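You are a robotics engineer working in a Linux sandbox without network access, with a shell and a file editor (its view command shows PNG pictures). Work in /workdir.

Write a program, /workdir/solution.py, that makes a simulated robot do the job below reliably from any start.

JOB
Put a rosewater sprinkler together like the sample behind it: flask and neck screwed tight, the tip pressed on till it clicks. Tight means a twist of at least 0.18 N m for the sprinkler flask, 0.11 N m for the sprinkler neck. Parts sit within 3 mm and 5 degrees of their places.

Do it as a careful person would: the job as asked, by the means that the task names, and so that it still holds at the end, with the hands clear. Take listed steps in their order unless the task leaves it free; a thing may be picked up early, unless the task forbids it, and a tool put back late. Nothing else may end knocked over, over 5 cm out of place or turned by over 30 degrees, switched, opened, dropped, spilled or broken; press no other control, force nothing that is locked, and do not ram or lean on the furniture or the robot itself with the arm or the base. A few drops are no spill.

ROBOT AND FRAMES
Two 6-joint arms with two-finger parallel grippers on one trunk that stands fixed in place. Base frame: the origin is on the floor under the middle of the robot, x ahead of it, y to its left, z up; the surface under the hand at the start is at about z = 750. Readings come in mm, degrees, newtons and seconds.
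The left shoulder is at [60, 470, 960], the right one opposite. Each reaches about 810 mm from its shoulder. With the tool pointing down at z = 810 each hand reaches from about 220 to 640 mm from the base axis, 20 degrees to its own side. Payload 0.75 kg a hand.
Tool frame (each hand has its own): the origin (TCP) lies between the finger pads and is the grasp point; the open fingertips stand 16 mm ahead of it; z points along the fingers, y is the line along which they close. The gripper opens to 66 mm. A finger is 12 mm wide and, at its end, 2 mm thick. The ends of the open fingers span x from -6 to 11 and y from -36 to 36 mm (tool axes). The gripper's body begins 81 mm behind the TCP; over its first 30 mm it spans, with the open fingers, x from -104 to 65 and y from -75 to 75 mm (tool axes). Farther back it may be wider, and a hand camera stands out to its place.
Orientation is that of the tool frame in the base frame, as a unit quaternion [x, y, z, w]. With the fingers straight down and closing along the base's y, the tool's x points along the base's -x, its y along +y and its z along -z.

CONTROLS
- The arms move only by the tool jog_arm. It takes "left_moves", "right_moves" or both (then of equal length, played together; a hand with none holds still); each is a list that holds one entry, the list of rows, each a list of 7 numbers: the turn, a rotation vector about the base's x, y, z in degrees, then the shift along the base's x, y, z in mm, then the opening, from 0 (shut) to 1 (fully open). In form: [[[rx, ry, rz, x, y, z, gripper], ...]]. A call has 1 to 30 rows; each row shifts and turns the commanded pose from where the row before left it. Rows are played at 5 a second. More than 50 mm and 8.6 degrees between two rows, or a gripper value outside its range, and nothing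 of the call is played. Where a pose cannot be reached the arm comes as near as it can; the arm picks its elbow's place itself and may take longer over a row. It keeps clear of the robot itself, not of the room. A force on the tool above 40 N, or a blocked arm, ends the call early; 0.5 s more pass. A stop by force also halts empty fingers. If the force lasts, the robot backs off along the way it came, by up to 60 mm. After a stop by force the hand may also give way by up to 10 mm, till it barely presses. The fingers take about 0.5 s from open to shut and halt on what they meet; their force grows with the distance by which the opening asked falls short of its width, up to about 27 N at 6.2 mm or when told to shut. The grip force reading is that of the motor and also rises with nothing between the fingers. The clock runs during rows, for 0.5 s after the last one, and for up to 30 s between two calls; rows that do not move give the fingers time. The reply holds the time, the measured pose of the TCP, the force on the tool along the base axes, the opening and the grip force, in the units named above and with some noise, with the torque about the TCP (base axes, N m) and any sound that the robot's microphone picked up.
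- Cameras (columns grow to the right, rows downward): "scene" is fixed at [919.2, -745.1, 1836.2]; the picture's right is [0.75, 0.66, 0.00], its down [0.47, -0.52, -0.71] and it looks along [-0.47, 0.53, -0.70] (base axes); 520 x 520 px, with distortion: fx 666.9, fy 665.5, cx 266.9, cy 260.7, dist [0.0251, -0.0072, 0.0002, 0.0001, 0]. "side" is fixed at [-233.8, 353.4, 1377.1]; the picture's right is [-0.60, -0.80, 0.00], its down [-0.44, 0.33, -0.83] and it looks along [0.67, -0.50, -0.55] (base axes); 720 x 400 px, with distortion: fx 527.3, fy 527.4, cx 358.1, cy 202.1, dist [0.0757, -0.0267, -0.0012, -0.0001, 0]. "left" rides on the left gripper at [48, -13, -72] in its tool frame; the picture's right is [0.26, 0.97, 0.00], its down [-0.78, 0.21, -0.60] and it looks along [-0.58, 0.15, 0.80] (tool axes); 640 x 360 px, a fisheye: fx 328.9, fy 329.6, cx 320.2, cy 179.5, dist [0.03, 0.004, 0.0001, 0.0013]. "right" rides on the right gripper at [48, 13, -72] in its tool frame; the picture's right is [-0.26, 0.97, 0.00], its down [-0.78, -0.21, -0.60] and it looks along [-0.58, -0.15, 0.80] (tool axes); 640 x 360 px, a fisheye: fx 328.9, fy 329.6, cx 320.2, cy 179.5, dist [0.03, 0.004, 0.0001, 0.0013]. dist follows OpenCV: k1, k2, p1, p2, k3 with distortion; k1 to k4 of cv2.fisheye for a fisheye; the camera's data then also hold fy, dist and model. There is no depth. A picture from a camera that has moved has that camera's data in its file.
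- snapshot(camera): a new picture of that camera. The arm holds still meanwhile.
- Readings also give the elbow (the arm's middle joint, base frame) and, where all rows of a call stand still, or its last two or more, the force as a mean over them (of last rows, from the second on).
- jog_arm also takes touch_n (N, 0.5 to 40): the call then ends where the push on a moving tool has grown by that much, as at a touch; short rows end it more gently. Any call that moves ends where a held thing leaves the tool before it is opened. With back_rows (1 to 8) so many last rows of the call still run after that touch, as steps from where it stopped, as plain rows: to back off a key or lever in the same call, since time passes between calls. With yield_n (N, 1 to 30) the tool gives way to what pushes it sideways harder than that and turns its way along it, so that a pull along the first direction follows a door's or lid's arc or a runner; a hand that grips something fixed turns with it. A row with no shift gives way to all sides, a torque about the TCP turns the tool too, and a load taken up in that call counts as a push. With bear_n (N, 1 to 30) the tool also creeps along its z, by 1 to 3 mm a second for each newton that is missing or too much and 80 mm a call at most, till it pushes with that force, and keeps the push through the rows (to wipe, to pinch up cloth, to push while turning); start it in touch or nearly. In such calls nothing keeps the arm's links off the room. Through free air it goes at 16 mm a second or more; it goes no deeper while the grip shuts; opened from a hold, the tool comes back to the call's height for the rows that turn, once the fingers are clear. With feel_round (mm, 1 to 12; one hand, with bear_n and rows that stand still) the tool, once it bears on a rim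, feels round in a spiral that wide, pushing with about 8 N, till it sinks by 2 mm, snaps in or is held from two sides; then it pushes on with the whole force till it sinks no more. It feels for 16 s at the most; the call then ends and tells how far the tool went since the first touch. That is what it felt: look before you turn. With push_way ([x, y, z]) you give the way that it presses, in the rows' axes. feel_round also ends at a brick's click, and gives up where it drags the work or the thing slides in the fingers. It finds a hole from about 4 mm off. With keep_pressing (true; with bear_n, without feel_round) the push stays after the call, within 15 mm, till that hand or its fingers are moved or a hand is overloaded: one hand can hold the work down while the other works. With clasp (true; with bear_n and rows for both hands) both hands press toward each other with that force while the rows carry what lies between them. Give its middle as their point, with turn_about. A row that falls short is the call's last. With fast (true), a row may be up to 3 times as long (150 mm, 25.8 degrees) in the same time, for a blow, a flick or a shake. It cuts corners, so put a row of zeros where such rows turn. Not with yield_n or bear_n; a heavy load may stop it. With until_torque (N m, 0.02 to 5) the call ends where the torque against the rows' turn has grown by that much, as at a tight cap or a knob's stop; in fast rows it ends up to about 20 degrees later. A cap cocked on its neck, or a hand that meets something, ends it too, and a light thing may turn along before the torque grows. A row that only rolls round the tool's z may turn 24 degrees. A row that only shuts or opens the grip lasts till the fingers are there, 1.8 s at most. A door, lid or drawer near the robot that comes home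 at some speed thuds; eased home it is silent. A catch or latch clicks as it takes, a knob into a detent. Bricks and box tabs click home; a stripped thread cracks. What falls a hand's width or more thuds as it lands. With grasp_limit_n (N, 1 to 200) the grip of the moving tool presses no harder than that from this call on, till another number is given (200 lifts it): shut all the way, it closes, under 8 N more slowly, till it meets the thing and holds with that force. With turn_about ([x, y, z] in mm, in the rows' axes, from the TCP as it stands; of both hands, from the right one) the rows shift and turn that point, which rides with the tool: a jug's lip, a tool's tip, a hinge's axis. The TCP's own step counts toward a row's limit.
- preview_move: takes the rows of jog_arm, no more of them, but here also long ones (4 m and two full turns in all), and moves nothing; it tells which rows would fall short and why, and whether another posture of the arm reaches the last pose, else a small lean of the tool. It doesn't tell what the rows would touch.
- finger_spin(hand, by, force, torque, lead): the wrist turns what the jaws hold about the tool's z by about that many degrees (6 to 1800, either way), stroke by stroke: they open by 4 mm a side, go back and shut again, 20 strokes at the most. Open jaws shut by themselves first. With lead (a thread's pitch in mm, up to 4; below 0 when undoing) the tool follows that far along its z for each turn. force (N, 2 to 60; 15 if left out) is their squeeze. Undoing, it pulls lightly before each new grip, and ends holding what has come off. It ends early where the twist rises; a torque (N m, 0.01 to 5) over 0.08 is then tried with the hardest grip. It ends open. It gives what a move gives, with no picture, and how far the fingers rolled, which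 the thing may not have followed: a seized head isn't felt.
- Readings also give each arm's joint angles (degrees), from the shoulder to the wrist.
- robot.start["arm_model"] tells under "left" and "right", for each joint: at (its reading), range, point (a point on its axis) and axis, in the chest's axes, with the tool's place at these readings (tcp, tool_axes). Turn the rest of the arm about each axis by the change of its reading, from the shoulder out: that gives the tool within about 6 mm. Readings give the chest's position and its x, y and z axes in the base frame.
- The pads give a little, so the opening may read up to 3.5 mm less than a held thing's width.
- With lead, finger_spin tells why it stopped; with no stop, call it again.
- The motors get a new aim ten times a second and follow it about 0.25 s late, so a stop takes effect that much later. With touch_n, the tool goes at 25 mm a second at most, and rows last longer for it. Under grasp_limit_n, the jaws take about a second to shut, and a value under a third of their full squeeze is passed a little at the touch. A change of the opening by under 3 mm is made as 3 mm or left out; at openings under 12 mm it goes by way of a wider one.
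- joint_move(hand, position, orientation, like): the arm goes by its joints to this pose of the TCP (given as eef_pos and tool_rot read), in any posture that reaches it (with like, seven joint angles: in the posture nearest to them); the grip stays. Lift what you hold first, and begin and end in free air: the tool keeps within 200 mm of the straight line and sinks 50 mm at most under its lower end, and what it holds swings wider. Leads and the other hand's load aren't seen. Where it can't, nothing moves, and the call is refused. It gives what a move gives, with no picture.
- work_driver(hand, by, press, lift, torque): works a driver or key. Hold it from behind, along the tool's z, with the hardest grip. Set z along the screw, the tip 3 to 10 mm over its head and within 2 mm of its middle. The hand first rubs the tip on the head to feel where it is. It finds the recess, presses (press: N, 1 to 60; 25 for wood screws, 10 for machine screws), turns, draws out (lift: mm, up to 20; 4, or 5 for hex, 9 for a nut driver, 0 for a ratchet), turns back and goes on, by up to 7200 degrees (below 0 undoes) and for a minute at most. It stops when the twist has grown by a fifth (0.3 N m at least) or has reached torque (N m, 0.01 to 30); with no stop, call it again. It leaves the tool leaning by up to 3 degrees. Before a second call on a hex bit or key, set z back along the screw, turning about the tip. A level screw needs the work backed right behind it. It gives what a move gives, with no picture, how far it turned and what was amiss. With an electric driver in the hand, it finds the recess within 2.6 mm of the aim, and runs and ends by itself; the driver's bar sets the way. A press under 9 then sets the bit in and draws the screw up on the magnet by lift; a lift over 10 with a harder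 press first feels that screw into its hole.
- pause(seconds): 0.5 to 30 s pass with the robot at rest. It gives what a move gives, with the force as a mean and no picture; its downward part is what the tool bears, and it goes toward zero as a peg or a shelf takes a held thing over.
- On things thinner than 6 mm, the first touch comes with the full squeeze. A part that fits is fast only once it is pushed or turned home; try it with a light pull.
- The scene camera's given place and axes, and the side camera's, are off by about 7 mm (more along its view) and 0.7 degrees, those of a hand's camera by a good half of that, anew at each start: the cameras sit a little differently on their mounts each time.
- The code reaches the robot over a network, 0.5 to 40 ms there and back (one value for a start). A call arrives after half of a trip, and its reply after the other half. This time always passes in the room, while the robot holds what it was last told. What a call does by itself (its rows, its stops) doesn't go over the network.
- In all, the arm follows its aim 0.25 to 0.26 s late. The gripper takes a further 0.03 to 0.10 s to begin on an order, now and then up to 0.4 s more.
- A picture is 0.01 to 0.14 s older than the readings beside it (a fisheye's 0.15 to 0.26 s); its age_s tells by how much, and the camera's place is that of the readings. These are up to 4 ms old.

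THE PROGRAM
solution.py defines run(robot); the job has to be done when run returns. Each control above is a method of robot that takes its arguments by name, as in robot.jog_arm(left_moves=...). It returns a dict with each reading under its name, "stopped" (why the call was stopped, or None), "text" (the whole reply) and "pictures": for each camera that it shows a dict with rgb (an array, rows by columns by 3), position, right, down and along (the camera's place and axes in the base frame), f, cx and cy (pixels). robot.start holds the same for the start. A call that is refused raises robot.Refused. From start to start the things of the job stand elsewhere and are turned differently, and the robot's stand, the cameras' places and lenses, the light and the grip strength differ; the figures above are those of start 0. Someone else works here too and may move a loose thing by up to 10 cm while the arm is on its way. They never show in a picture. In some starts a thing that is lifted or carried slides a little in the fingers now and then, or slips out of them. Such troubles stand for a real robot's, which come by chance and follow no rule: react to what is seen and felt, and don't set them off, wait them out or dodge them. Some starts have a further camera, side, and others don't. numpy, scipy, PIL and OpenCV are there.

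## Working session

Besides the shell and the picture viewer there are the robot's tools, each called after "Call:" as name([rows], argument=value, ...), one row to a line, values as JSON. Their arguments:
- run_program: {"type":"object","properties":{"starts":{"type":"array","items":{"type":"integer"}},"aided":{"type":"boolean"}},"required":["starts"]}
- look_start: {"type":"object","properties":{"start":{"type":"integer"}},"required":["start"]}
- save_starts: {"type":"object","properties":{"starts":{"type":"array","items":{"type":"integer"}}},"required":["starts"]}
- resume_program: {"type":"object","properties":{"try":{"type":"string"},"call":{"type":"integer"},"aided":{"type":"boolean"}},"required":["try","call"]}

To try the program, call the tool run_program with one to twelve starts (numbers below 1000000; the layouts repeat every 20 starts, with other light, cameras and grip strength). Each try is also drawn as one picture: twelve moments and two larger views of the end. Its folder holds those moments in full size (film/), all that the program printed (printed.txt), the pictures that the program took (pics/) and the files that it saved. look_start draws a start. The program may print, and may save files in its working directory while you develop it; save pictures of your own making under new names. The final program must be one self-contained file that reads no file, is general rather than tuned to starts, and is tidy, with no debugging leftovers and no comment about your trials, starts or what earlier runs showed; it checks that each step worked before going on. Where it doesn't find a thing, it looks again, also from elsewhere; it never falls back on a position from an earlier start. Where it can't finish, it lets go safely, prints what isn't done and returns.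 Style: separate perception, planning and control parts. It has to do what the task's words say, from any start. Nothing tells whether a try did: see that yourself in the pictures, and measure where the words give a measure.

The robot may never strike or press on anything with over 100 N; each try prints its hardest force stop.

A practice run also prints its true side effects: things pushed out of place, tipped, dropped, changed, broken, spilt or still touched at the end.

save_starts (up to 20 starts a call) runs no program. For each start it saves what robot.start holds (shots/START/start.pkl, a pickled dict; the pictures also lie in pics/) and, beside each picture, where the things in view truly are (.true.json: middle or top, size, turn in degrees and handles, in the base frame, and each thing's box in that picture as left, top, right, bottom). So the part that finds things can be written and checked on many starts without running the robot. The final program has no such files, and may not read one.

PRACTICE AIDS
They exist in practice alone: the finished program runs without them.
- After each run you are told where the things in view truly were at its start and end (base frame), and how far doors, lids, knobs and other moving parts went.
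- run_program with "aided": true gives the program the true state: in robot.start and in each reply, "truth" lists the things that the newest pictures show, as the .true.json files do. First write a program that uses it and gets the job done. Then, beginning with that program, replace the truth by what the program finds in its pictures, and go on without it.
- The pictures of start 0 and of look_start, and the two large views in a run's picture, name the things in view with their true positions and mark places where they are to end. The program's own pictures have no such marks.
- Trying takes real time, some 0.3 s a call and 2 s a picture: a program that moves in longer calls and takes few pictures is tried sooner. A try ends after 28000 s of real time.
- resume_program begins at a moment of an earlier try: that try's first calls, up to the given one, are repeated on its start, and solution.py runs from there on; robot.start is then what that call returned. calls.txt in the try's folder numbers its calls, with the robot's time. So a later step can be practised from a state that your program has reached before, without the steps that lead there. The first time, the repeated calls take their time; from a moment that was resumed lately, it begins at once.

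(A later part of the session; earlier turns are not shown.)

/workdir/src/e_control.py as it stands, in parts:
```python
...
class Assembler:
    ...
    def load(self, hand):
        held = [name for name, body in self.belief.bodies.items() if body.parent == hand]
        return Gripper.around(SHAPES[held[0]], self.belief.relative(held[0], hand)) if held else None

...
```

```bash
cd /workdir && cat src/d_planning.py
```

```text
# ======================================================================== planning

PAD = np.array([0.0, 0.0, 7.0])
Grip = namedtuple("Grip", "cost hand hold")


def tool_axes(heading, tilt=0.0, roll=0.0):
    """The tool pointing down, then leaning so that it points toward the heading, then rolled about its own z."""
    return turn(UP * heading) @ turn([0, -tilt, 0]) @ np.diag([-1.0, 1.0, -1.0]) @ turn(UP * roll)


def grasp_pose(part, frame, axes):
    """The tool's pose, with these axes, that has the part's waist between the middles of the pads."""
    return pose(outward(frame, PARTS[part].waist * UP) - axes @ PAD, axes)


def holding_pose(hold, bottom, axes):
    """The tool's pose, with about these axes, in which a part held so stands upright with its bottom at a point."""
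    axes = rotation_onto(axes @ hold[:3, 2], UP) @ axes
    return pose(bottom - axes @ hold[:3, 3], axes)


def approach_gap(part):
    return min(OPENING, PARTS[part].width + 24)


class Gripper:
    """Boxes (low corner, high corner) around a gripper, in its tool's axes."""
    BODY = np.array([[[30, -35, -111], [70, 35, -62]], [[-104, -75, -140], [65, 75, -81]],
                     [[-55, -55, -240], [55, 55, -140]]], float)
    FINGER = np.array([[[-7, 0, 0], [12, 9, 17]], [[-14, 0, -20], [16, 18, 0]],
                       [[-23, 0, -45], [22, 32, -20]], [[-32, 0, -81], [30, 42, -45]]], float)

    @classmethod
    def fingers(cls, gap):
        one = cls.FINGER + [0, gap / 2, 0]
        return np.concatenate([one, np.sort(one * [1, -1, 1], axis=1)])

    @staticmethod
    def around(shape, hold):
        heights = np.linspace(0, shape.height, 4)
        rings = [outward(hold, [[x * r, y * r, z] for x, y in ((1, 0), (0, 1), (-1, 0), (0, -1)) for z in (a, b)])
                 for a, b in zip(heights, heights[1:]) for r in [max(map(shape.radius_at, np.linspace(a, b, 5)))]]
        return np.array([[ring.min(0), ring.max(0)] for ring in rings])

    @staticmethod
    def distance(boxes, tool, points):
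        """From the nearest point to the nearest box; below zero by how deep it lies inside."""
        if not len(points):
            return np.inf
        beyond = np.abs(inward(tool, points)[:, None] - boxes.mean(1)) - (boxes[:, 1] - boxes[:, 0]) / 2
        return float((np.linalg.norm(np.maximum(beyond, 0), axis=2) + np.minimum(beyond.max(2), 0)).min())

    @staticmethod
    def lowest(boxes, tool):
        return float(tool[2, 3] + np.minimum(boxes[:, 0] * tool[2, :3], boxes[:, 1] * tool[2, :3]).sum(1).min())


class Room:
    """What a hand has to keep clear of: the known things, and whatever may stand around the work area."""
    FENCE_DISTANCE, FENCE_HEIGHT = 75.0, 215.0

    def __init__(self, belief, area):
        self.points = {name: outward(belief.pose(name), body.shape.skin)
                       for name, body in belief.bodies.items() if belief.carrier(name) is None}
        ring = np.array([turn(UP * angle)[:2, 0] for angle in range(0, 360, 20)]) * self.FENCE_DISTANCE
        corners = cv2.convexHull((area[:, None] + ring).reshape(-1, 2).astype(np.float32))[:, 0]
        posts = np.vstack([np.linspace(a, b, int(np.linalg.norm(b - a) / 30) + 1, endpoint=False)
                           for a, b in zip(corners, np.roll(corners, 1, axis=0))])
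        self.fence = np.array([[x, y, TABLE_Z + z] for x, y in posts if x > area[:, 0].min() - 20
                               for z in np.linspace(35, self.FENCE_HEIGHT, 6)])

    def clearance(self, tool, gap, load=None, touching=()):
        """The fingers and their load may come close to the things that they are to touch; the rest may not."""
        front = Gripper.fingers(gap) if load is None else np.concatenate([Gripper.fingers(gap), load])
        others = [points for name, points in self.points.items() if name not in touching]
        return min(Gripper.distance(Gripper.BODY, tool, np.vstack(list(self.points.values()))),
                   Gripper.distance(front, tool, np.vstack(others)),
                   Gripper.lowest(Gripper.BODY, tool) - TABLE_Z - Board.felt_z,
                   np.inf if touching else Gripper.lowest(front, tool) - TABLE_Z - Board.felt_z)

    def risk(self, tool):
        return max(0.0, 15 - Gripper.distance(Gripper.BODY, tool, self.fence)) / 12


class Planner:
    """Chooses places, grips, views and ways. Poses are true ones; postures are joint angles as they will read."""
    UPRIGHT_REACH = 552.0
    TILTS = (0, 12, 20, 28, 36, 44)
    LEAST_CLEARANCE = 6.0

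    def __init__(self, belief):
        self.belief = belief
        self.area = np.zeros((0, 2))

    def mark_area(self):
        """The table is sure to be there between the places where the boards and the foot have stood."""
        belief = self.belief
        rim = [belief.position("foot")[:2] + SHAPES["foot"].radius * turn(UP * a)[:2, 0] for a in range(0, 360, 30)]
        corners = [outward(belief.pose(name), np.c_[SHAPES[name].corners, np.zeros(4)])[:, :2] for name in BOARDS]
        self.area = cv2.convexHull(np.vstack([self.area, rim, *corners]).astype(np.float32))[:, 0]

    def room(self):
        return Room(self.belief, self.area)

    def heading(self, hand, point):
        return bearing(point - self.belief.chains[hand].shoulder)

    def reach(self, hand, point):
        return np.linalg.norm((point - self.belief.chains[hand].shoulder)[..., :2], axis=-1)

    # ---------------------------------------------------------------- postures

    def posture(self, hand, goal, seed=None, spare=1.0):
        """The posture for a pose, or None where the arm would be stretched, at a limit or near a singular place."""
        chain = self.belief.chains[hand]
        if seed is None:
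            heading = self.heading(hand, goal[:3, 3] - 200 * goal[:3, 2])
            roll = -bearing(tool_axes(heading).T @ rotation_onto(goal[:3, 2], -UP) @ goal[:3, 0])
            seed = np.array([heading, 25, 75, 0, 70, roll])
        joints = chain.solve(goal, seed)
        if joints is None:
            return None
        joints = joints - self.belief.joint_error(hand, joints - self.belief.joint_error(hand, joints))
        low = np.maximum(chain.limits[:, 0] + 3, [-175, -175, 14 + 16 * spare, -110, 8 + 12 * spare, -175])
        high = np.minimum(chain.limits[:, 1] - 3, [175, 175, 175, 110, 175, 175])
        return joints if (joints > low).all() and (joints < high).all() else None

    def pose_at(self, hand, joints):
        return self.belief.chains[hand].forward(joints + self.belief.joint_error(hand, joints))

    def line(self, hand, joints, goal, step):
        """Postures along the straight way from a posture to a pose, or None."""
        start = self.pose_at(hand, joints)
        change = difference(goal, start)
        count = int(max(np.linalg.norm(change[3:]) / step, np.linalg.norm(change[:3]) / 5)) + 1
        path = [joints]
        for share in np.arange(1, count + 1) / count:
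            between = pose(start[:3, 3] + share * change[3:], turn(share * change[:3]) @ start[:3, :3])
            path.append(self.posture(hand, between, path[-1], spare=0.0))
            if path[-1] is None:
                return None
        return path[1:]

    def above(self, hand, tool, height):
        """The pose at a height straight over another, leaning outward as far as it takes to reach there."""
        across = turn(UP * self.heading(hand, tool[:3, 3]))[:, 1]
        for lean in range(0, 41, 5):
            top = pose([*tool[:2, 3], height], turn(-lean * across) @ tool[:3, :3])
            if self.posture(hand, top, spare=0.7) is not None:
                break
        return top

    def _raised(self, hand, joints, height):
        tool = self.pose_at(hand, joints)
        return [] if tool[2, 3] > height - 5 else self.line(hand, joints, self.above(hand, tool, height), 22)

    def route(self, hand, goal, gap, load=None):
        """Postures that lead up, across and down to a pose, no higher than it takes to stay clear of things."""
        start, end, room = self.belief.joints[hand], self.posture(hand, goal, spare=0.5), self.room()
        if end is None:
            return None
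        heights = [self.pose_at(hand, joints)[2, 3] for joints in (start, end)]
        for height in np.arange(min(heights), 1140, 20):
            up, down = self._raised(hand, start, height), self._raised(hand, end, height)
            if up is None or down is None:
                break
            first, last = ([start, *up][-1], [end, *down][-1])
            across = np.linspace(first, last, int(np.abs((last - first) * [1, 1, 1, 0.7, 0.7, 0.4]).sum() / 4) + 3)
            tools = [self.pose_at(hand, joints) for joints in across]
            risks = [room.risk(tool) for tool in tools]
            if (max(risks) <= max(risks[0], risks[-1]) + 0.5
                    and min(room.clearance(tool, gap, load) for tool in tools) > 14):
                return [*up, *across[1:], *[end, *down][-2::-1]]
        return None

    # ---------------------------------------------------------------- grips

    def _strain(self, hand, tool, rise, room, gap, touching):
        """The cost of working at a pose and of coming straight down to it from so much higher; None if it can't be."""
        joints = self.posture(hand, tool)
        if joints is None or self.posture(hand, shifted(tool, rise * UP), joints) is None:
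            return None
        clearance = min(room.clearance(shifted(tool, share * rise * UP), gap, None, touching) for share in (0, 0.5, 1))
        if clearance < self.LEAST_CLEARANCE:
            return None
        return max(0.0, 18 - clearance) / 5 + room.risk(tool) + abs(joints[3]) / 60 + abs(joints[5]) / 120

    def _best_axes(self, hand, point, tilt, pose_for, rise, room, gap, touching):
        best = None
        for offset in sorted(range(-160, 161, 20), key=abs):
            if best and best[0] < abs(offset) / 150:
                break
            tool = pose_for(tool_axes(self.heading(hand, point) + offset, tilt))
            cost = self._strain(hand, tool, rise, room, gap, touching)
            if cost is not None and (best is None or cost < best[0]):
                best = cost, tool[:3, :3]
        return best

    def taking(self, hand, part, tilt, room):
        """Cost and axes of the best way for a hand to take a standing part with this tilt, or None."""
        frame = self.belief.pose(part)
        touching = (*self.belief.stack(part), self.belief.bodies[part].parent or part)
        return self._best_axes(hand, frame[:3, 3], tilt, lambda axes: grasp_pose(part, frame, axes), 30,
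                               room, approach_gap(part), touching)

    def putting(self, hand, part, hold, bottom, room):
        """Cost and axes of the best way to set a part, held so, down at a point, or None."""
        tilt = np.arctan2(-hold[0, 2], -hold[2, 2]) / DEG
        rise = 25 if part == "foot" else SHAPES[PARTS[part].base].height - PARTS[part].loose + 12
        return self._best_axes(hand, bottom, tilt, lambda axes: holding_pose(hold, bottom, axes), rise,
                               room, approach_gap(part), (part, *self.belief.stack("foot")))

    def grip(self, part, bottom):
        """The hand and the axes with which to take a part so that it can be put down at a point, or None."""
        room, best = self.room(), None
        for tilt in self.TILTS:
            for hand in HANDS:
                cost = tilt / 15 + (1.0 if tilt and PARTS[part].twist else 0.0)
                farthest = max(self.reach(hand, bottom), self.reach(hand, self.belief.position(part)))
                if (best and best[0] < cost) or farthest > 605 + 205 * np.sin(tilt * DEG):
                    continue
                hold = inverse(grasp_pose(part, np.eye(4), tool_axes(0, tilt)))
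                putting = self.putting(hand, part, hold, bottom, room)
                taking = putting and self.taking(hand, part, tilt, room)
                if taking and (best is None or cost + putting[0] + taking[0] < best[0]):
                    best = cost + putting[0] + taking[0], hand, taking[1]
        return best

    # ---------------------------------------------------------------- places

    def driver(self, point):
        """The hand that can best stand upright over a point to screw there, or None."""
        hand = min(HANDS, key=lambda hand: self.reach(hand, point))
        return hand if self.reach(hand, point) < self.UPRIGHT_REACH + 12 else None

    def sites(self):
        """Free spots for the foot where a hand can screw, the best first."""
        belief, low, high = self.belief, self.area.min(0), self.area.max(0)
        spots = np.array([[x, y, TABLE_Z] for x in np.arange(low[0], high[0], 6) for y in np.arange(low[1], high[1], 6)])
        spots = np.vstack([belief.position("foot"), spots])
        table = cv2.convexHull(np.float32([*self.area, low, [low[0], high[1]]]))
        inside = np.array([cv2.pointPolygonTest(table, (float(x), float(y)), True) for x, y, _ in spots])
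        free = np.min([np.linalg.norm(np.maximum(np.abs(inward(belief.pose(name), spots)[:, :2]) - SHAPES[name].half, 0), axis=1)
                       for name in BOARDS], axis=0) - SHAPES["foot"].radius
        reach = {hand: self.reach(hand, spots) for hand in HANDS}
        near, far = np.minimum(*reach.values()), np.maximum(*reach.values())
        cost = (np.maximum(near - 535, 0) / 25 + np.maximum(far - 590, 0) / 50 + np.maximum(25 - free, 0) / 10
                + np.maximum(36 - inside, 0) / 10 + np.linalg.norm(spots - spots[0], axis=1) / 300)
        cost[1:] += 1.0
        for part in list(PARTS)[1:]:
            if part not in belief.stack("foot"):
                cost += np.maximum(125 - np.linalg.norm((spots - belief.position(part))[:, :2], axis=1), 0) / 40
        fits = (near < self.UPRIGHT_REACH) & (far < 700) & (inside > 20) & (free > 10)
        if "sample" in belief.bodies:
            fits &= np.linalg.norm(spots - belief.position("sample"), axis=1) > 165
        return spots[fits][np.argsort(cost[fits])]

    def view(self, hand, point, distance, tilt=0.0, roll=0.0):
        """The tool's pose from which its camera has a point clear of the fingers."""
        axes = tool_axes(self.heading(hand, point), tilt, roll)
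        sight = axes @ [-np.sin(22 * DEG), 0, np.cos(22 * DEG)]
        return pose(point - distance * sight - axes @ self.belief.mounts[hand][:3, 3], axes)
```

```bash
cd /workdir && cat src/e_control.py devtruth.py dev3.py e11.py
```

```text
# ======================================================================== control: one arm

class Arm:
    """Drives one arm to true poses, making up for the sag and the dead bands of its soft joints."""
    DEAD_BAND = np.array([0.14, 0.85, 0.2, 0.08, 0.15, 0.1])
    FINEST = np.array([0.04, 0.06, 0.06, 0.08, 0.08, 0.1])
    STIFFNESS = np.array([1.5, 3.5, 3.5, 0.5, 1.2, 0.3])

    def __init__(self, hand, robot, eyes, planner):
        self.hand, self.robot, self.eyes, self.planner = hand, robot, eyes, planner
        self.belief, self.chain = eyes.belief, eyes.belief.chains[hand]
        side = 1 if hand == "left" else -1
        self.home = pose([250, 300 * side, 1080], tool_axes(-40 * side))
        self.command = read_pose(eyes.reading, hand)
        self.sag = np.array([0.0, -1.0, -0.3, 0.0, 0.0, 0.0])
        self.opening = min(1.0, self.read("finger_gap") / OPENING)

    def read(self, name):
        return self.eyes.reading[self.hand + "_" + name]

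    @property
    def joints(self):
        return self.belief.joints[self.hand]

    @property
    def tool(self):
        return self.belief.pose(self.hand)

    def begin(self):
        """Goes home by its joints, after which the commanded pose is known exactly."""
        self.eyes.note(self.robot.joint_move(hand=self.hand, position=self.home[:3, 3].tolist(),
                                             orientation=Rotation.from_matrix(self.home[:3, :3]).as_quat().tolist()))
        self.command = self.home

    def _play(self, commands, rest=0, **options):
        """Plays commanded poses as rows, then so many rows that stand still. Returns why it was stopped, if it was."""
        commands = [*commands, *[[self.command, *commands][-1]] * rest]
        for first in range(0, len(commands), 30):
            batch = [self.command, *commands[first:first + 30]]
            rows = [[*difference(b, a).tolist(), self.opening] for a, b in zip(batch, batch[1:])]
            reply = self.robot.jog_arm(**{self.hand + "_moves": [rows]}, **options)
            self.eyes.note(reply)
            self.command = batch[-1]
            if reply["stopped"]:
                measured = "now the measured one" in reply["text"]
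                self.command = read_pose(reply, self.hand) if measured else self.chain.forward(self.joints + self.sag)
                return reply["stopped"]
        return None

    def _follow(self, path, push=0.0, free=True, rest=0):
        if path is None:
            raise Setback(f"the {self.hand} hand finds no way")
        path = np.array(path)
        steps = np.diff([self.joints, *path], axis=0)
        bend = self.chain.forward_rates(path[-1])[1][5] / DEG / 1000 * -push / self.STIFFNESS
        ways = np.where(np.abs(bend) > 0.05, np.sign(bend), np.clip(steps * len(path) / self.FINEST, -1, 1))
        aims = [self.command, *(self.chain.forward(aim) for aim in path + self.sag + bend + ways * self.DEAD_BAND)]
        commands = []
        for a, b in zip(aims, aims[1:]):
            change = difference(b, a)
            count = int(max(np.linalg.norm(change[3:]) / 45, np.linalg.norm(change[:3]) / 8)) + 1
            commands += [pose(a[:3, 3] + share * change[3:], turn(share * change[:3]) @ a[:3, :3])
                         for share in np.arange(1, count + 1) / count]
        stopped = self._play(commands, rest)
        if stopped:
            raise Setback(f"the {self.hand} arm was stopped: {stopped}")
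        if free:
            gain = 0.8 if np.abs(steps[:, :5].sum(0)).max() > 4 else 0.35
            self.sag = np.clip(self.sag + gain * np.abs(ways[-1]) * (path[-1] - self.joints), -4, 4)

    def go(self, goal, step=12.0, **manner):
        """Goes straight to a pose; push (N) adds a downward force, and free tells that nothing is being touched."""
        self._follow(self.planner.line(self.hand, self.joints, goal, step), **manner)

    def travel(self, goal, load=None):
        """Goes to a pose over whatever is in the way and comes to rest there."""
        self._follow(self.planner.route(self.hand, goal, self.read("finger_gap"), load), rest=2)

    def settle(self, goal, tolerance=0.6, tries=5):
        """Corrects until the tool is at a pose."""
        for _ in range(tries):
            miss = difference(goal, self.tool)
            if np.linalg.norm(miss[3:5]) < tolerance and abs(miss[5]) < 2 * tolerance and np.abs(miss[:2]).max() < tolerance:
                return
            self.go(goal, step=4.0)

    def press(self, force, goal=None):
        """Bears down with about this force where the tool stands; zero takes the force off."""
        self.go(self.tool if goal is None else goal, push=force, free=False, rest=1)

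    def roll(self, angle, step=20.0, **options):
        """Turns the tool about its own z. Returns why it was stopped, if it was."""
        count = int(abs(angle) / step) + 1
        return self._play([self.command @ pose(rotation=turn(UP * angle * k / count)) for k in range(1, count + 1)], **options)

    def set_gap(self, gap):
        self.opening = float(min(1.0, gap / OPENING))
        self._play([], rest=4)


# ======================================================================== control: the job

class Assembler:
    """Carries out the steps of the job and checks each of them."""
    ON_PEG = (0.3, 0.3, 0.01, 0.5, 0.5, 0.2)
    ON_TABLE = (0.02, 0.02, 0.01, 2.0, 2.0, 0.1)
    ON_STUD = (0.7, 0.7, 0.01, 0.4, 0.4, 1.5)
    IN_HAND = (1.5, 1.5, 0.01, 0.8, 0.8, 0.7)
    NUDGED = (0, 0, 0, 1.5, 1.5, 0)
    STROKE_START, STROKE_END = 160.0, -130.0

    def __init__(self, robot):
        self.eyes = Eyes(robot)
        self.belief = self.eyes.belief
        self.planner = Planner(self.belief)
        self.arms = {hand: Arm(hand, robot, self.eyes, self.planner) for hand in HANDS}

    def load(self, hand):
        held = [name for name, body in self.belief.bodies.items() if body.parent == hand]
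        return Gripper.around(SHAPES[held[0]], self.belief.relative(held[0], hand)) if held else None

    def use(self, hand):
        """The arm of a hand, with the other one out of its way."""
        for other, arm in self.arms.items():
            if other != hand and np.linalg.norm((arm.tool - arm.home)[:3, 3]) > 40:
                arm.travel(arm.home, self.load(other))
        return self.arms[hand]

    def height(self, part):
        return self.belief.relative(part, PARTS[part].base)[2, 3]

    # ---------------------------------------------------------------- taking

    def close_in(self, arm, part, axes):
        """Comes down around a standing part, looking on the way, and shuts the fingers on it."""
        def grasp(rise):
            return shifted(grasp_pose(part, self.belief.pose(part), axes), rise * UP)
        for rise in (22, 7):
            arm.go(grasp(rise), rest=2)
            self.eyes.look(arm.hand)
        arm.settle(grasp(0))
        arm.set_gap(0)
        self.check_grip(arm, part)

    def check_grip(self, arm, part):
        if not -4.5 < arm.read("finger_gap") - PARTS[part].width < 1.5:
            raise Setback(f"the {part} is not in the {arm.hand} hand")

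    def hover(self, arm, part, axes):
        """Goes with open fingers to just over a part, and looks at it."""
        arm.set_gap(approach_gap(part))
        top = max(self.belief.position(name)[2] + SHAPES[name].height for name in self.belief.stack(part))
        grasp = grasp_pose(part, self.belief.pose(part), axes)
        arm.travel(self.planner.above(arm.hand, grasp, max(top + 35, grasp[2, 3] + 60)))
        self.eyes.look(arm.hand)

    def take(self, part, bottom):
        grip = self.planner.grip(part, bottom)
        if grip is None:
            raise Setback(f"no grip for the {part} is in reach")
        _, hand, axes = grip
        arm = self.use(hand)
        self.hover(arm, part, axes)
        self.close_in(arm, part, axes)
        self.belief.hand_over(part, hand, self.IN_HAND)
        self.eyes.look(hand)
        arm.go(shifted(arm.tool, 26 * UP), step=5, free=False, rest=2)
        self.check_grip(arm, part)
        self.belief.loosen(part, self.IN_HAND)
        self.eyes.look(hand)
        return arm

    # ---------------------------------------------------------------- putting

    def carry(self, arm, part, bottom):
        """Brings a held part upright to a point; returns the tool's axes there."""
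        putting = self.planner.putting(arm.hand, part, self.belief.relative(part, arm.hand), bottom, self.planner.room())
        if putting is None:
            raise Setback(f"the {part} cannot be put down as it is held")
        return putting[1]

    def let_go(self, arm, part):
        arm.press(0)
        arm.set_gap(approach_gap(part))
        top = max(self.belief.position(name)[2] + SHAPES[name].height for name in self.belief.stack(part))
        arm.go(shifted(arm.tool, 12 * UP), step=6, free=False)
        arm.go(self.planner.above(arm.hand, arm.tool, max(top + 25, arm.tool[2, 3] + 15)), rest=2)

    def move_foot(self, site):
        arm = self.take("foot", site)
        axes = self.carry(arm, "foot", site)

        def over(height):
            return holding_pose(self.belief.relative("foot", arm.hand), site + height * UP, axes)
        arm.travel(over(20), self.load(arm.hand))
        self.check_grip(arm, "foot")
        self.belief.loosen("foot", self.IN_HAND)
        self.eyes.look(arm.hand)
        arm.go(over(5), step=5)
        arm.go(over(-2), step=2, free=False)
        self.belief.put("foot", SHAPES["foot"], None, pose([*self.belief.position("foot")[:2], TABLE_Z]), self.ON_TABLE)
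        self.let_go(arm, "foot")
        self.eyes.look(arm.hand)

    def put_on(self, arm, part):
        """Lowers a held part over the stud of its base until it rests."""
        belief, base, rest = self.belief, PARTS[part].base, PARTS[part].loose
        entry = SHAPES[base].height
        axes = self.carry(arm, part, belief.position(base) + rest * UP)

        def over(height):
            return holding_pose(belief.relative(part, arm.hand), outward(belief.pose(base), height * UP), axes)
        arm.travel(self.planner.above(arm.hand, over(entry), over(entry + 25)[2, 3]), self.load(arm.hand))
        for _ in range(5):
            self.check_grip(arm, part)
            belief.loosen(part, self.IN_HAND)
            belief.loosen("foot", self.NUDGED)
            self.eyes.look(arm.hand)
            arm.go(over(entry + 9), step=6, rest=2)
            self.eyes.look(arm.hand)
            arm.go(over(entry + 5), step=2, rest=2)
            self.eyes.look(arm.hand)
            arm.settle(over(entry + 3))
            stalls = 0
            while stalls < 4 and self.height(part) > rest + 0.8:
                before = self.height(part)
                arm.go(over(max(before - (2.5 if before > entry - 5 else 5), rest - 1)), step=1.5,
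                       push=1.5 * stalls, free=before > entry + 2.5)
                stalls = stalls + 1 if before - self.height(part) < 0.7 else 0
                self.trace(arm, part)
            if self.height(part) < rest + 2:
                return
            arm.go(over(entry + 12), step=3, free=False, rest=2)
        raise Setback(f"the {part} does not go onto the {base}")

    def seat(self, part, height):
        self.belief.put(part, SHAPES[part], PARTS[part].base, pose(height * UP), self.ON_STUD)
        self.belief.loosen("foot", self.NUDGED)

    # ---------------------------------------------------------------- screwing

    def screw(self, part, holder):
        hand = self.planner.driver(self.belief.position("foot"))
        holding = holder.hand == hand and angle_between(holder.tool[:3, 2], -UP) < 2.5
        if not holding:
            self.let_go(holder, part)
            self.eyes.look(holder.hand)
            self.trace(holder, part)
        arm, turned = self.use(hand), 0.0
        heading = self.planner.heading(hand, self.belief.position("foot"))
        if not holding:
            self.hover(arm, part, tool_axes(heading))
        for _ in range(9):
            if not holding:
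                arm.go(shifted(grasp_pose(part, self.belief.pose(part), tool_axes(heading + arm.joints[5])), 26 * UP))
                arm.roll(arm.joints[5] - self.STROKE_START)
                self.close_in(arm, part, tool_axes(heading + self.STROKE_START))
            holding, start = False, arm.joints[5]
            arm.press(6)
            self.trace(arm, part)
            tight = arm.roll(start - self.STROKE_END, until_torque=0.08) and self.tighten(arm, part)
            turned += start - arm.joints[5]
            self.trace(arm, part, turned)
            self.belief.loosen("foot", self.NUDGED)
            self.belief.loosen(part, (0, 0, 0, 0, 0, 1.0))
            if tight:
                self.let_go(arm, part)
                self.eyes.look(hand)
                self.trace(arm, part)
                return
            arm.press(0)
            arm.set_gap(approach_gap(part))
            arm.go(shifted(arm.tool, 10 * UP), step=6, free=False)
        raise Setback(f"the {part} does not get tight")

    def tighten(self, arm, part):
        arm.press(6)
        for _ in range(10):
            arm.roll(3.0)
            self.trace(arm, part)
        return True

    def trace(self, *args):
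        pass


TRUTH_NAMES={'sprinkler foot':'foot','sprinkler flask':'flask','copper bead':'bead','green petal collar':'collar','sprinkler neck':'neck','pierced sprinkler tip':'tip','long peg board':'long board','small peg board':'small board','sample sprinkler':'sample','sample sign':'sign','water jug':'jug'}
def tdict(tr): return {TRUTH_NAMES.get(t['name'],t['name']):t for t in tr}
def seed_truth(B,T,sig=3.):
    for b in BOARDS:
        pegs=SHAPES[b].pegs; a,c=list(pegs)[0],list(pegs)[-1]; d=np.array(T[c]['centre'][:2])-T[a]['centre'][:2]
        B.put(b,SHAPES[b],None,pose([*T[b]['centre'][:2],TABLE_Z],turn(UP*np.degrees(np.arctan2(d[1],d[0])))),[.02,.02,2,sig,sig,.1])
        for n,(u,z) in pegs.items(): B.put(n,SHAPES[n],b,pose([u,0,z]),[.3,.3,.01,.5,.5,.2])
    B.put('foot',SHAPES['foot'],None,pose([*T['foot']['centre'][:2],TABLE_Z]),[.02,.02,.01,sig,sig,.1])
def overlay(B,pic,rgb,sc=1,names=None):
    im=cv2.resize(rgb,None,fx=sc,fy=sc,interpolation=cv2.INTER_CUBIC); o=B.outline(pic,names or list(B.bodies))
    for uv in (o['pixel'] if o else []): cv2.circle(im,tuple(np.round(((uv+.5)*sc-.5)*8).astype(int)),5,(255,0,255),-1,cv2.LINE_AA,3)
    return im
np.set_printoptions(precision=2,suppress=True,linewidth=200)

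import pickle,time,traceback
class Spy:
    """robot proxy that logs calls"""
    def __init__(s,robot): s.r=robot; s.start=robot.start; s.Refused=robot.Refused; s.log=[('start',{},robot.start)]; s.T=tdict(robot.start.get('truth',[])); s.rgb=None; s.notes=[]
    def __getattr__(s,name):
        def f(**k):
            r=getattr(s.r,name)(**k); s.log.append((name,k,{a:b for a,b in r.items() if a!='pictures'})); s.T.update(tdict(r.get('truth',[])))
            if name=='snapshot': s.rgb=r['pictures'][k['camera']]['rgb']
            else:
                x=' | '.join(l for l in r['text'].split('\n') if not l.startswith(('left_','right_','clock','chest','left joints','right joints','stops so')))
                if x: print('   !#%d'%(len(s.log)-1),x[:260])
            return r
        return f
NPIC=[0]
def spy_on(robot):
    R=Spy(robot); look0=Eyes.look; pic0=Eyes.picture
    def picture(s,c): s.lastpic=pic0(s,c); NPIC[0]+=1; return s.lastpic
    def look(s,c,*a,**k):
        fit=look0(s,c,*a,**k); B=s.belief; held=[n for n,b in B.bodies.items() if b.parent==c]
        print('  look',NPIC[0],'#%d'%(len(R.log)-1),c[0],' '.join('%s:%.2f'%(k[:4],v[0]) for k,v in fit.items() if v[1]>8),*['hold %s %s'%(B.relative(n,c)[:3,3],B.relative(n,c)[:2,2]*57.3) for n in held])
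        cv2.imwrite('o%02d.jpg'%NPIC[0],overlay(B,s.lastpic,R.rgb)[...,::-1]); return fit
    Eyes.look=look; Eyes.picture=picture
    def trace(s,arm,part,*x):
        B=s.belief; rel=B.relative(part,PARTS[part].base); t=R.T.get(part)
        print('    ',part,'#%d'%(len(R.log)-1),'rel',rel[:3,3],'tilt %.1f'%angle_between(rel[:3,2],UP),'z %.1f roll %.1f lag %.1f'%(arm.tool[2,3],arm.joints[5],arm.chain.solve(arm.command,arm.joints)[5]-arm.joints[5]),'F',arm.read('force'),'Tz',arm.read('torque')[2],'gap',arm.read('finger_gap'),*x,'' if t is None else 'T y%d t%d z%d'%(t['yaw'],t['tilt'],t['foot_top_z'][0]))
    Assembler.trace=trace
    return R
def coarse_pin(B,pic,names,rng=70):
    o=B.outline(pic,names,6); 
    if o is None: return []
    k=(o['name']!='fingers')&(o['kind']==LIMB)
    if k.sum()<25: return []
    G=np.pad(cv2.GaussianBlur(pic.materials[...,:4],(0,0),1.5),((rng+5,rng+5),(rng+5,rng+5),(0,0)),'edge'); sc=0
    for uv,n,m in zip(o['pixel'][k],o['normal'][k],o['material'][k]):
        for sg in(1,-1):
            a=np.round(uv-sg*3*n).astype(int)+5; sc=sc+sg*G[a[1]:a[1]+2*rng+1:2,a[0]:a[0]+2*rng+1:2,m]
    i=np.unravel_index(sc.argmax(),sc.shape); sh=np.array(i[::-1])*2.-rng
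    if sc.max()/k.sum()<.25: return []
    return [(names[0],np.zeros(3),pic.lens.project(inward(B.camera_frame(pic)[0],B.position(names[0])))+sh)]
def dev_survey(A,R):
    B=A.belief; P=A.planner; seed_truth(B,R.T); P.mark_area(); pics=[]
    for arm in A.arms.values(): arm.begin()
    for h,b in zip(HANDS,BOARDS):
        p=(2*B.position(b)+B.position('foot'))/3; arm=A.use(h)
        for i,(dist,dy,tl) in enumerate([(330,0,0),(300,35,15),(280,-35,0),(250,0,25)]):
            arm.travel(P.view(h,p,dist,tl,dy)); pic=A.eyes.picture(h); pics.append(pic)
            B.observe(pic,list(B.bodies),[x for b in BOARDS for x in coarse_pin(B,pic,[b,*SHAPES[b].pegs])] if i<2 else [])
    q=dict(B.joints); B.forget_certainty()
    for pic in pics: B.follow(pic.joints); B.observe(pic,list(B.bodies))
    B.follow(q)
def run(robot):
    R=spy_on(robot); A=Assembler(R); B=A.belief; P=A.planner
    try:
        dev_survey(A,R); site=P.sites()[0]; print('site',site,B.position('foot'))
        if np.linalg.norm(site-B.position('foot'))>1: A.move_foot(site)
        for part in list(PARTS)[1:]:
            p=PARTS[part]; arm=A.take(part,B.position(p.base)+p.loose*UP); print('TOOK',part,arm.hand); A.put_on(arm,part); A.seat(part,p.loose)
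            if p.twist: A.screw(part,arm)
            elif part=='tip':
                A.eyes.look(arm.hand); T=arm.tool
                for F in(3,6,9,12,15,18,21):
                    arm.press(F,pose([*T[:2,3],arm.tool[2,3]],T[:3,:3])); A.trace(arm,part,F,arm.tool[:2,3]-T[:2,3])
                A.let_go(arm,part); A.eyes.look(arm.hand); A.trace(arm,part)
            else: A.let_go(arm,part); A.eyes.look(arm.hand); A.trace(arm,part)
        A.use(None)
    finally: pickle.dump(R.log,open('log.pkl','wb'))
```

```bash
cd /workdir && ls runs/ && cat runs/023_start0/printed.txt | cut -c1-230 | tail -70; cat lg.py ov.py tools.py
```

```text
002_start0
003_start0
004_start0
005_start0
005_start2
005_start3
005_start5
006_start0
007_start0
008_start0
009_start0
010_start0
011_start0
012_start0
013_start0
014_start0
015_start0
016_start0
017_start0
018_start0
019_start0
020_start0
021_start0
022_start0
023_start0
023_start4
site [411.04  56.14 749.97] [411.04  56.14 749.97]
  look 9 #27 l long:0.57 neck:0.46 bead:0.63 tip:0.18 fing:0.65
  look 10 #29 l long:0.53 neck:0.47 bead:0.57 tip:0.31 fing:0.62
  look 11 #31 l long:0.49 neck:0.46 bead:0.43 tip:0.26 fing:0.62
  look 12 #38 l long:0.47 neck:0.43 bead:0.16 tip:0.19 hold [ 2.34  0.15 11.12] [-34.08   0.32]
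  look 13 #40 l long:0.53 neck:0.41 bead:0.18 tip:0.20 hold [ 2.27 -0.05 11.08] [-34.39   1.1 ]
TOOK bead left
  look 14 #43 l smal:0.56 coll:0.19 flas:0.19 bead:0.30 foot:0.43 hold [ 2.54  0.48 10.9 ] [-35.2    1.95]
  look 15 #45 l smal:0.55 coll:0.20 flas:0.18 bead:0.31 foot:0.42 hold [ 2.69  0.41 10.69] [-35.51   2.39]
  look 16 #47 l smal:0.54 coll:0.20 flas:0.21 bead:0.31 foot:0.40 hold [ 2.82  0.35 10.51] [-35.69   2.56]
     bead #49 rel [ 0.77 -0.4  67.3 ] tilt 0.3 z 827.3 roll 115.7 lag 0.3 F [1.8, -2.9, 1.5] Tz 0.08 gap 28.1 T y-157 t5 z817
     bead #50 rel [ 0.26 -0.67 67.01] tilt 0.3 z 827.0 roll 115.7 lag 0.4 F [-2.6, 4.5, 1.8] Tz 0.01 gap 28.1 T y-157 t5 z816
     bead #51 rel [ 0.06 -0.54 65.82] tilt 0.1 z 825.8 roll 115.8 lag 0.4 F [-3.6, 7.5, 5.9] Tz -0.02 gap 28.1 T y-157 t5 z815
     bead #52 rel [ 0.19 -0.8  65.86] tilt 0.2 z 825.8 roll 115.8 lag 0.4 F [-8.3, 12.9, 3.6] Tz -0.1 gap 28.1 T y-157 t6 z815
     bead #53 rel [-0.41 -0.37 64.42] tilt 0.3 z 824.3 roll 115.9 lag 0.3 F [-0.3, -4.1, 5.4] Tz 0.1 gap 27.3 T y-159 t14 z813
     bead #54 rel [-0.78 -0.38 62.39] tilt 0.1 z 822.3 roll 115.9 lag 0.3 F [-1.2, 1.8, -0.9] Tz 0.05 gap 11.0 T y-132 t85 z810
     bead #55 rel [-0.31 -0.68 61.69] tilt 0.0 z 821.6 roll 115.9 lag 0.5 F [-1.1, 0.9, 5.1] Tz 0.11 gap 11.0 T y-132 t85 z809
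     bead #56 rel [-0.18 -1.1  61.53] tilt 0.4 z 821.5 roll 116.3 lag 0.3 F [0.8, -5.1, 9.9] Tz 0.15 gap 11.0 T y-131 t85 z809
     bead #57 rel [ 0.03 -1.89 61.14] tilt 0.6 z 821.1 roll 116.4 lag 0.1 F [0.6, -4.4, 12.1] Tz 0.12 gap 11.0 T y-132 t84 z809
     bead #58 rel [ 0.42 -2.53 60.53] tilt 0.7 z 820.5 roll 116.4 lag 0.1 F [2.6, -9.4, 15.0] Tz 0.13 gap 10.7 T y-133 t84 z809
Traceback (most recent call last):
  File "solution.py", line 1327, in run
    p=PARTS[part]; arm=A.take(part,B.position(p.base)+p.loose*UP); print('TOOK',part,arm.hand); A.put_on(arm,part); A.seat(part,p.loose)
                                                                                                ~~~~~~~~^^^^^^^^^^
  File "solution.py", line 1185, in put_on
    self.check_grip(arm, part)
    ~~~~~~~~~~~~~~~^^^^^^^^^^^
  File "solution.py", line 1117, in check_grip
    raise Setback(f"the {part} is not in the {arm.hand} hand")
<run_path>.Setback: the bead is not in the left hand
import pickle,sys,numpy as np
np.set_printoptions(precision=1,suppress=True,linewidth=200)
L=pickle.load(open('/workdir/runs/%s/log.pkl'%sys.argv[1],'rb')); a,b=int(sys.argv[2]),int(sys.argv[3])
for i,(n,k,r) in list(enumerate(L))[a:b]:
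    if n=='snapshot': print(i,'snap',k['camera'],[(t['name'][-5:],t['centre'][:2],t['yaw'],t['tilt']) for t in r.get('truth',[]) if 'foot' in t['name']]); continue
    for h in('left','right'):
        if h+'_moves' in k or k.get('hand')==h:
            m=np.array(k[h+'_moves'][0]) if h+'_moves' in k else np.zeros((1,7)); print(i,h[0],len(m),m[:,:6].sum(0),'g%.2f'%m[-1,6],{a:b for a,b in k.items() if 'moves' not in a},'->',r[h+'_eef_pos'],r[h+'_joint angles'][6],r[h+'_force'],r[h+'_finger_gap'],(r['stopped'] or '')[:70])
import sys; from tools import *
run=sys.argv[1]; ims=[cv2.imread('runs/%s/o%02d.jpg'%(run,int(i)))[...,::-1] for i in sys.argv[2:]]; save('a',grid(ims,2 if len(ims)<5 else 3))
import pickle, json, glob, numpy as np, cv2
def load(s): return pickle.load(open(f'/workdir/shots/{s}/start.pkl','rb'))
def truth(s):
    th={}
    for f in glob.glob(f'/workdir/shots/{s}/pics/*.true.json'):
        for t in json.load(open(f))['things']: th[t['name']]=t
    return th
def boxes(s,cam):
    return {t['name']:t.get('box') for t in json.load(open(f'/workdir/shots/{s}/pics/000_{cam}.true.json'))['things']}
def save(name,rgb): cv2.imwrite('/workdir/v/'+name+'.png',cv2.cvtColor(np.ascontiguousarray(rgb),cv2.COLOR_RGB2BGR))
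def grid(ims,n):
    h=max(i.shape[0] for i in ims); w=max(i.shape[1] for i in ims)
    rows=(len(ims)+n-1)//n
    out=np.zeros((rows*h,n*w,3),np.uint8)
    for k,i in enumerate(ims):
        if i.ndim==2: i=np.dstack([i]*3)
        out[k//n*h:k//n*h+i.shape[0],k%n*w:k%n*w+i.shape[1]]=i
    return out
def plot(series,w=900,h=150):
    im=np.full((h,w,3),255,np.uint8); lo=min(np.min(s) for s in series); hi=max(np.max(s) for s in series)+1e-9
    for s,col in zip(series,[(255,0,0),(0,0,255),(0,150,0),(0,0,0),(200,120,0),(150,0,150)]):
        P=np.c_[np.linspace(40,w-1,len(s)),(hi-np.array(s))/(hi-lo)*(h-10)+5].astype(np.int32); cv2.polylines(im,[P],False,col,1,cv2.LINE_AA)
    cv2.putText(im,'%.2f'%hi,(0,12),0,.4,(0,0,0)); cv2.putText(im,'%.2f'%lo,(0,h-3),0,.4,(0,0,0)); im[-1]=0
    return im
```

```bash
cd /workdir && cat runs/023_start4/printed.txt | cut -c1-230 | tail -40; cat t8.py; cat t7.py
```

```text
site [365.09 -33.21 750.  ] [458.68 -32.84 749.99]
  look 9 #27 r smal:0.44 flas:0.20 foot:0.33 fing:0.63
  look 10 #29 r smal:0.48 foot:0.33 fing:0.62
  look 11 #31 r smal:0.46 flas:0.09 foot:0.31 fing:0.62
  look 12 #38 r smal:0.40 foot:0.35 hold [ 0.6   0.12 46.01] [-0.16 -0.12]
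  look 13 #40 r smal:0.46 foot:0.35 hold [ 0.66  0.14 45.94] [-0.15 -0.13]
   !#41 stopped in row 6 (right hand): the force on the tool passed its limit at 40 N (the readings are from after the stop); the commanded pose is now the measured one
Traceback (most recent call last):
  File "solution.py", line 1325, in run
    if np.linalg.norm(site-B.position('foot'))>1: A.move_foot(site)
                                                  ~~~~~~~~~~~^^^^^^
  File "solution.py", line 1165, in move_foot
    arm.travel(over(20), self.load(arm.hand))
    ~~~~~~~~~~^^^^^^^^^^^^^^^^^^^^^^^^^^^^^^^
  File "solution.py", line 1047, in travel
    self._follow(self.planner.route(self.hand, goal, self.read("finger_gap"), load), rest=2)
    ~~~~~~~~~~~~^^^^^^^^^^^^^^^^^^^^^^^^^^^^^^^^^^^^^^^^^^^^^^^^^^^^^^^^^^^^^^^^^^^^^^^^^^^^
  File "solution.py", line 1036, in _follow
    raise Setback(f"the {self.hand} arm was stopped: {stopped}")
<run_path>.Setback: the right arm was stopped: stopped in row 6 (right hand): the force on the tool passed its limit at 40 N (the readings are from after the stop); the commanded pose is now the measured one
import time,sys
for f in('src/a_geometry.py','src/b_belief.py','src/d_planning.py','devtruth.py'): exec(open(f).read())
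from tools import *
for s in (map(int,sys.argv[1:]) if sys.argv[1:] else range(20)):
    S=load(s); T=tdict(list(truth(s).values())); B=Belief(S); seed_truth(B,T); P=Planner(B); P.mark_area(); t=time.time()
    B.put('sample',SHAPES['foot'],None,pose([*T['sample']['centre'][:2],750]),[.1]*6)
    sites=P.sites()
    if not len(sites): print(s,'no site'); continue
    site=sites[0]; out='%2d move %3d site %d,%d L%d R%d'%(s,np.linalg.norm(site-B.position('foot')),*site[:2],P.reach('left',site),P.reach('right',site))
    for n,p in PARTS.items():
        bottom=site if n=='foot' else B.position(p.base)+p.loose*UP
        g=P.grip(n,bottom); out+=' | %s '%n[:4]+('%s%2d/%4d %.1f'%(g[1][0],angle_between(g[2][:,2],-UP)+.5,(bearing(g[2][:,1])-90-P.heading(g[1],B.position(n))+180)%360-180,g[0]) if g else 'NONE')
        B.put(n,SHAPES[n],p.base,pose(site if n=='foot' else p.home*UP),[.1]*6)
    print(out,'%.1fs'%(time.time()-t))
exec(open('src/a_geometry.py').read()); exec(open('src/b_belief.py').read()); exec(open('devtruth.py').read())
from tools import *
import sys
def rect(d,xs,ys):
    X,Y=np.meshgrid(xs,ys,indexing='ij'); P=np.dstack([X,Y,0*X+750]); L=Lens(d); loc=inward(given_pose(d),P); uv=L.project(loc).astype(np.float32); uv[loc[...,2]<10]=-9
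    return cv2.remap(d['rgb'],uv[...,0],uv[...,1],cv2.INTER_LINEAR)
xs=np.arange(750,150,-2.); ys=np.arange(400,-440,-2.); ims=[]
px=lambda p:(int((400-p[1])/2),int((750-p[0])/2))
for s in map(int,sys.argv[1:]):
    S=load(s); T=tdict(list(truth(s).values())); im=rect(S['pictures']['scene'],xs,ys).copy()
    for c,r,col in(((60,-470),555,(255,0,0)),((60,470),565,(0,0,255)),((60,470),690,(120,120,255))): cv2.circle(im,px(c),r//2,col,1)
    for n,r in(('jug',200),('sample',160),('foot',37)): cv2.circle(im,px(T[n]['centre']),r//2,(255,255,0),1)
    for x in(200,300,400): cv2.line(im,px((x,400)),px((x,360)),(0,255,0))
    cv2.putText(im,str(s),(3,15),0,.6,(0,255,0),2); ims.append(im)
save('a',grid(ims,4))
```

```bash
cd /workdir && python lg.py 023_start4 26 43; python - <<'E'
import pickle,numpy as np
np.set_printoptions(precision=2,suppress=True,linewidth=200)
L=pickle.load(open('runs/023_start4/log.pkl','rb'))
for i in range(36,42):
    n,k,r=L[i]
    if n=='jog_arm': print(i,np.array(k['right_moves'][0]),r['right_joint angles'],r['right_force'],r['right_torque'])
print(L[41][2]['text'])
E
```

```text
26 r 5 [-1.1  0.6  1.8 -1.2  2.4 -4.6] g0.73 {} -> [460.9, -31.5, 849.2] -37.5 [-3.6, -3.5, 0.2] 48.0 
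27 snap right [(' foot', [462.0, -33.0], 68.0, 0)]
28 r 5 [  1.2  -0.1   0.5   1.6   0.  -30.4] g0.73 {} -> [454.9, -33.8, 804.2] -38.3 [2.4, 2.2, -3.0] 48.0 
29 snap right [(' foot', [462.0, -33.0], 68.0, 0)]
30 r 3 [ 0.7 -0.8  0.1  4.9  3.  -3.2] g0.73 {} -> [460.1, -29.3, 812.9] -38.3 [-8.2, -9.0, 1.2] 48.0 
31 snap right [(' foot', [462.0, -33.0], 68.0, 0)]
32 r 4 [ -0.3   0.5   0.   -1.2  -1.  -12.3] g0.73 {} -> [462.6, -27.3, 808.1] -38.6 [0.7, 0.2, 3.0] 48.0 
33 r 3 [-0.4  0.2  0.1 -2.4  0.4 -3.9] g0.73 {} -> [461.8, -28.5, 803.2] -38.6 [-3.6, -5.5, 1.3] 48.0 
34 r 2 [-0.2  0.1  0.  -1.1 -0.2 -2.1] g0.73 {} -> [460.9, -29.3, 798.6] -38.6 [-10.2, -11.7, 0.8] 48.0 
35 r 1 [ 1.2 -1.1 -0.   2.5  2.7 17.3] g0.73 {} -> [462.1, -28.8, 802.8] -38.6 [-3.1, -4.5, -2.1] 48.0 
36 r 2 [-0.   0.2  0.  -1.2 -0.2 -2.1] g0.73 {} -> [460.5, -30.4, 797.5] -38.6 [12.1, 13.8, -3.6] 48.0 
37 r 4 [0. 0. 0. 0. 0. 0.] g0.00 {} -> [459.5, -30.2, 797.5] -38.6 [0.3, 1.8, 0.3] 23.0 
38 snap right [(' foot', [461.0, -33.0], 68.0, 0)]
39 r 8 [ 0.1  0.  -0.   0.4 -1.2 28.2] g0.00 {} -> [457.7, -32.1, 814.4] -38.6 [-1.0, -1.5, -9.3] 23.0 
40 snap right [(' foot', [459.0, -35.0], 68.0, 2)]
41 r 29 [ -0.2   2.2 -32.6 -95.4  -2.  -27.2] g0.00 {} -> [440.2, -34.2, 801.8] -32.8 [-4.9, -6.1, -2.8] 23.2 stopped in row 6 (right hand): the force on the tool passed its limit 
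36 [[ 0.08  0.04  0.02 -0.1   0.4   0.81  0.73]
 [-0.1   0.17 -0.01 -1.06 -0.55 -2.89  0.73]] [47.7, 63.6, 0.0, 34.6, -0.2, 81.0, -38.6] [12.1, 13.8, -3.6] [-0.11, 0.13, -0.03]
37 [[0. 0. 0. 0. 0. 0. 0.]
 [0. 0. 0. 0. 0. 0. 0.]
 [0. 0. 0. 0. 0. 0. 0.]
 [0. 0. 0. 0. 0. 0. 0.]] [47.7, 63.6, 0.0, 34.7, 0.0, 81.2, -38.6] [0.3, 1.8, 0.3] [0.09, -0.19, 0.0]
39 [[ 0.09  0.05 -0.05  1.09 -0.45  6.64  0.  ]
 [ 0.   -0.    0.   -0.14 -0.15  4.32  0.  ]
 [ 0.   -0.    0.   -0.15 -0.16  4.32  0.  ]
 [ 0.   -0.    0.   -0.15 -0.16  4.32  0.  ]
 [ 0.   -0.    0.   -0.15 -0.16  4.32  0.  ]
 [ 0.   -0.    0.   -0.15 -0.16  4.32  0.  ]
 [ 0.    0.    0.    0.    0.    0.    0.  ]
 [ 0.    0.    0.    0.    0.    0.    0.  ]] [47.7, 63.3, 0.0, 31.9, 0.1, 85.4, -38.6] [-1.0, -1.5, -9.3] [0.13, -0.19, -0.01]
41 [[ -0.97   0.84   0.01  -3.14  -2.04  10.67   0.  ]
 [ -0.     0.06  -1.3   -3.2    1.02  -1.99   0.  ]
 [  0.08  -0.    -1.3   -3.07   1.19   0.1    0.  ]
 [  0.08  -0.    -1.3   -3.13   1.1    0.08   0.  ]
 [  0.08  -0.    -1.3   -3.2    1.     0.06   0.  ]
 [  0.08   0.    -1.3   -3.26   0.91   0.04   0.  ]
 [  0.08   0.    -1.3   -3.32   0.82   0.03   0.  ]
 [  0.08   0.    -1.3   -3.38   0.73   0.01   0.  ]
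 [  0.08   0.01  -1.3   -3.43   0.63  -0.01   0.  ]
 [  0.08   0.01  -1.3   -3.49   0.54  -0.02   0.  ]
 [  0.09   0.01  -1.3   -3.54   0.44  -0.04   0.  ]
 [  0.09   0.01  -1.3   -3.59   0.35  -0.06   0.  ]
 [  0.09   0.01  -1.3   -3.64   0.25  -0.08   0.  ]
 [  0.09   0.01  -1.3   -3.69   0.15  -0.09   0.  ]
 [  0.09   0.01  -1.3   -3.74   0.05  -0.11   0.  ]
 [  0.09   0.02  -1.3   -3.79  -0.04  -0.13   0.  ]
 [  0.09   0.02  -1.3   -3.83  -0.14  -0.15   0.  ]
 [  0.1    0.02  -1.3   -3.87  -0.24  -0.17   0.  ]
 [  0.1    0.02  -1.3   -3.91  -0.34  -0.18   0.  ]
 [  0.1    0.02  -1.3   -3.95  -0.44  -0.2    0.  ]
 [  0.1    0.03  -1.3   -3.99  -0.54  -0.22   0.  ]
 [  0.1    0.03  -1.3   -4.03  -0.64  -0.24   0.  ]
 [  0.1    0.03  -1.3   -4.06  -0.74  -0.25   0.  ]
 [  0.1    0.03  -1.29  -4.1   -0.84  -0.27   0.  ]
 [  0.1    0.03  -1.29  -4.13  -0.94  -0.29   0.  ]
 [  0.1    0.03  -1.29  -4.16  -1.04  -0.31   0.  ]
 [ -1.38   0.99  -0.14  -0.71  -3.16 -33.39   0.  ]
 [  0.     0.     0.     0.     0.     0.     0.  ]
 [  0.     0.     0.     0.     0.     0.     0.  ]] [48.9, 63.4, 0.0, 34.3, -0.1, 86.3, -32.8] [-4.9, -6.1, -2.8] [0.08, 0.04, -0.04]
clock: 91.3
left_eef_pos: [251.2, 299.1, 1084.1]
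left_tool_rot: [0.346, 0.938, -0.002, 0.034]
left_force: [0.1, -0.9, -0.4]
left_torque: [-0.01, 0.0, 0.01]
left_finger_gap: 66.0
left_finger_force: 0.1
left_joint angles: [42.8, -21.7, 0.0, 107.4, -1.3, 90.7, 2.2]
left_elbow: [19.1, 507.9, 1261.1]
right_eef_pos: [440.2, -34.2, 801.8]
right_tool_rot: [-0.654, 0.756, -0.006, -0.034]
right_force: [-4.9, -6.1, -2.8]
right_torque: [0.08, 0.04, -0.04]
right_finger_gap: 23.2
right_finger_force: 33.0
right_joint angles: [48.9, 63.4, 0.0, 34.3, -0.1, 86.3, -32.8]
right_elbow: [254.2, -248.0, 1040.9]
right joints allow a turn about the tool's z of: [200.0, -140.0]
chest position: [0.2, 0.0, 959.8]
chest axes: [[1.0, 0.0, -0.0001], [0.0, 1.0, 0.0], [0.0001, 0.0, 1.0]]
stops so far: 1, the hardest at 40 N
stopped in row 6 (right hand): the force on the tool passed its limit at 40 N (the readings are from after the stop); the commanded pose is now the measured one
```

```bash
cd /workdir && python ov.py 023_start0 13 14 15 16
```

```text
(no output)
```

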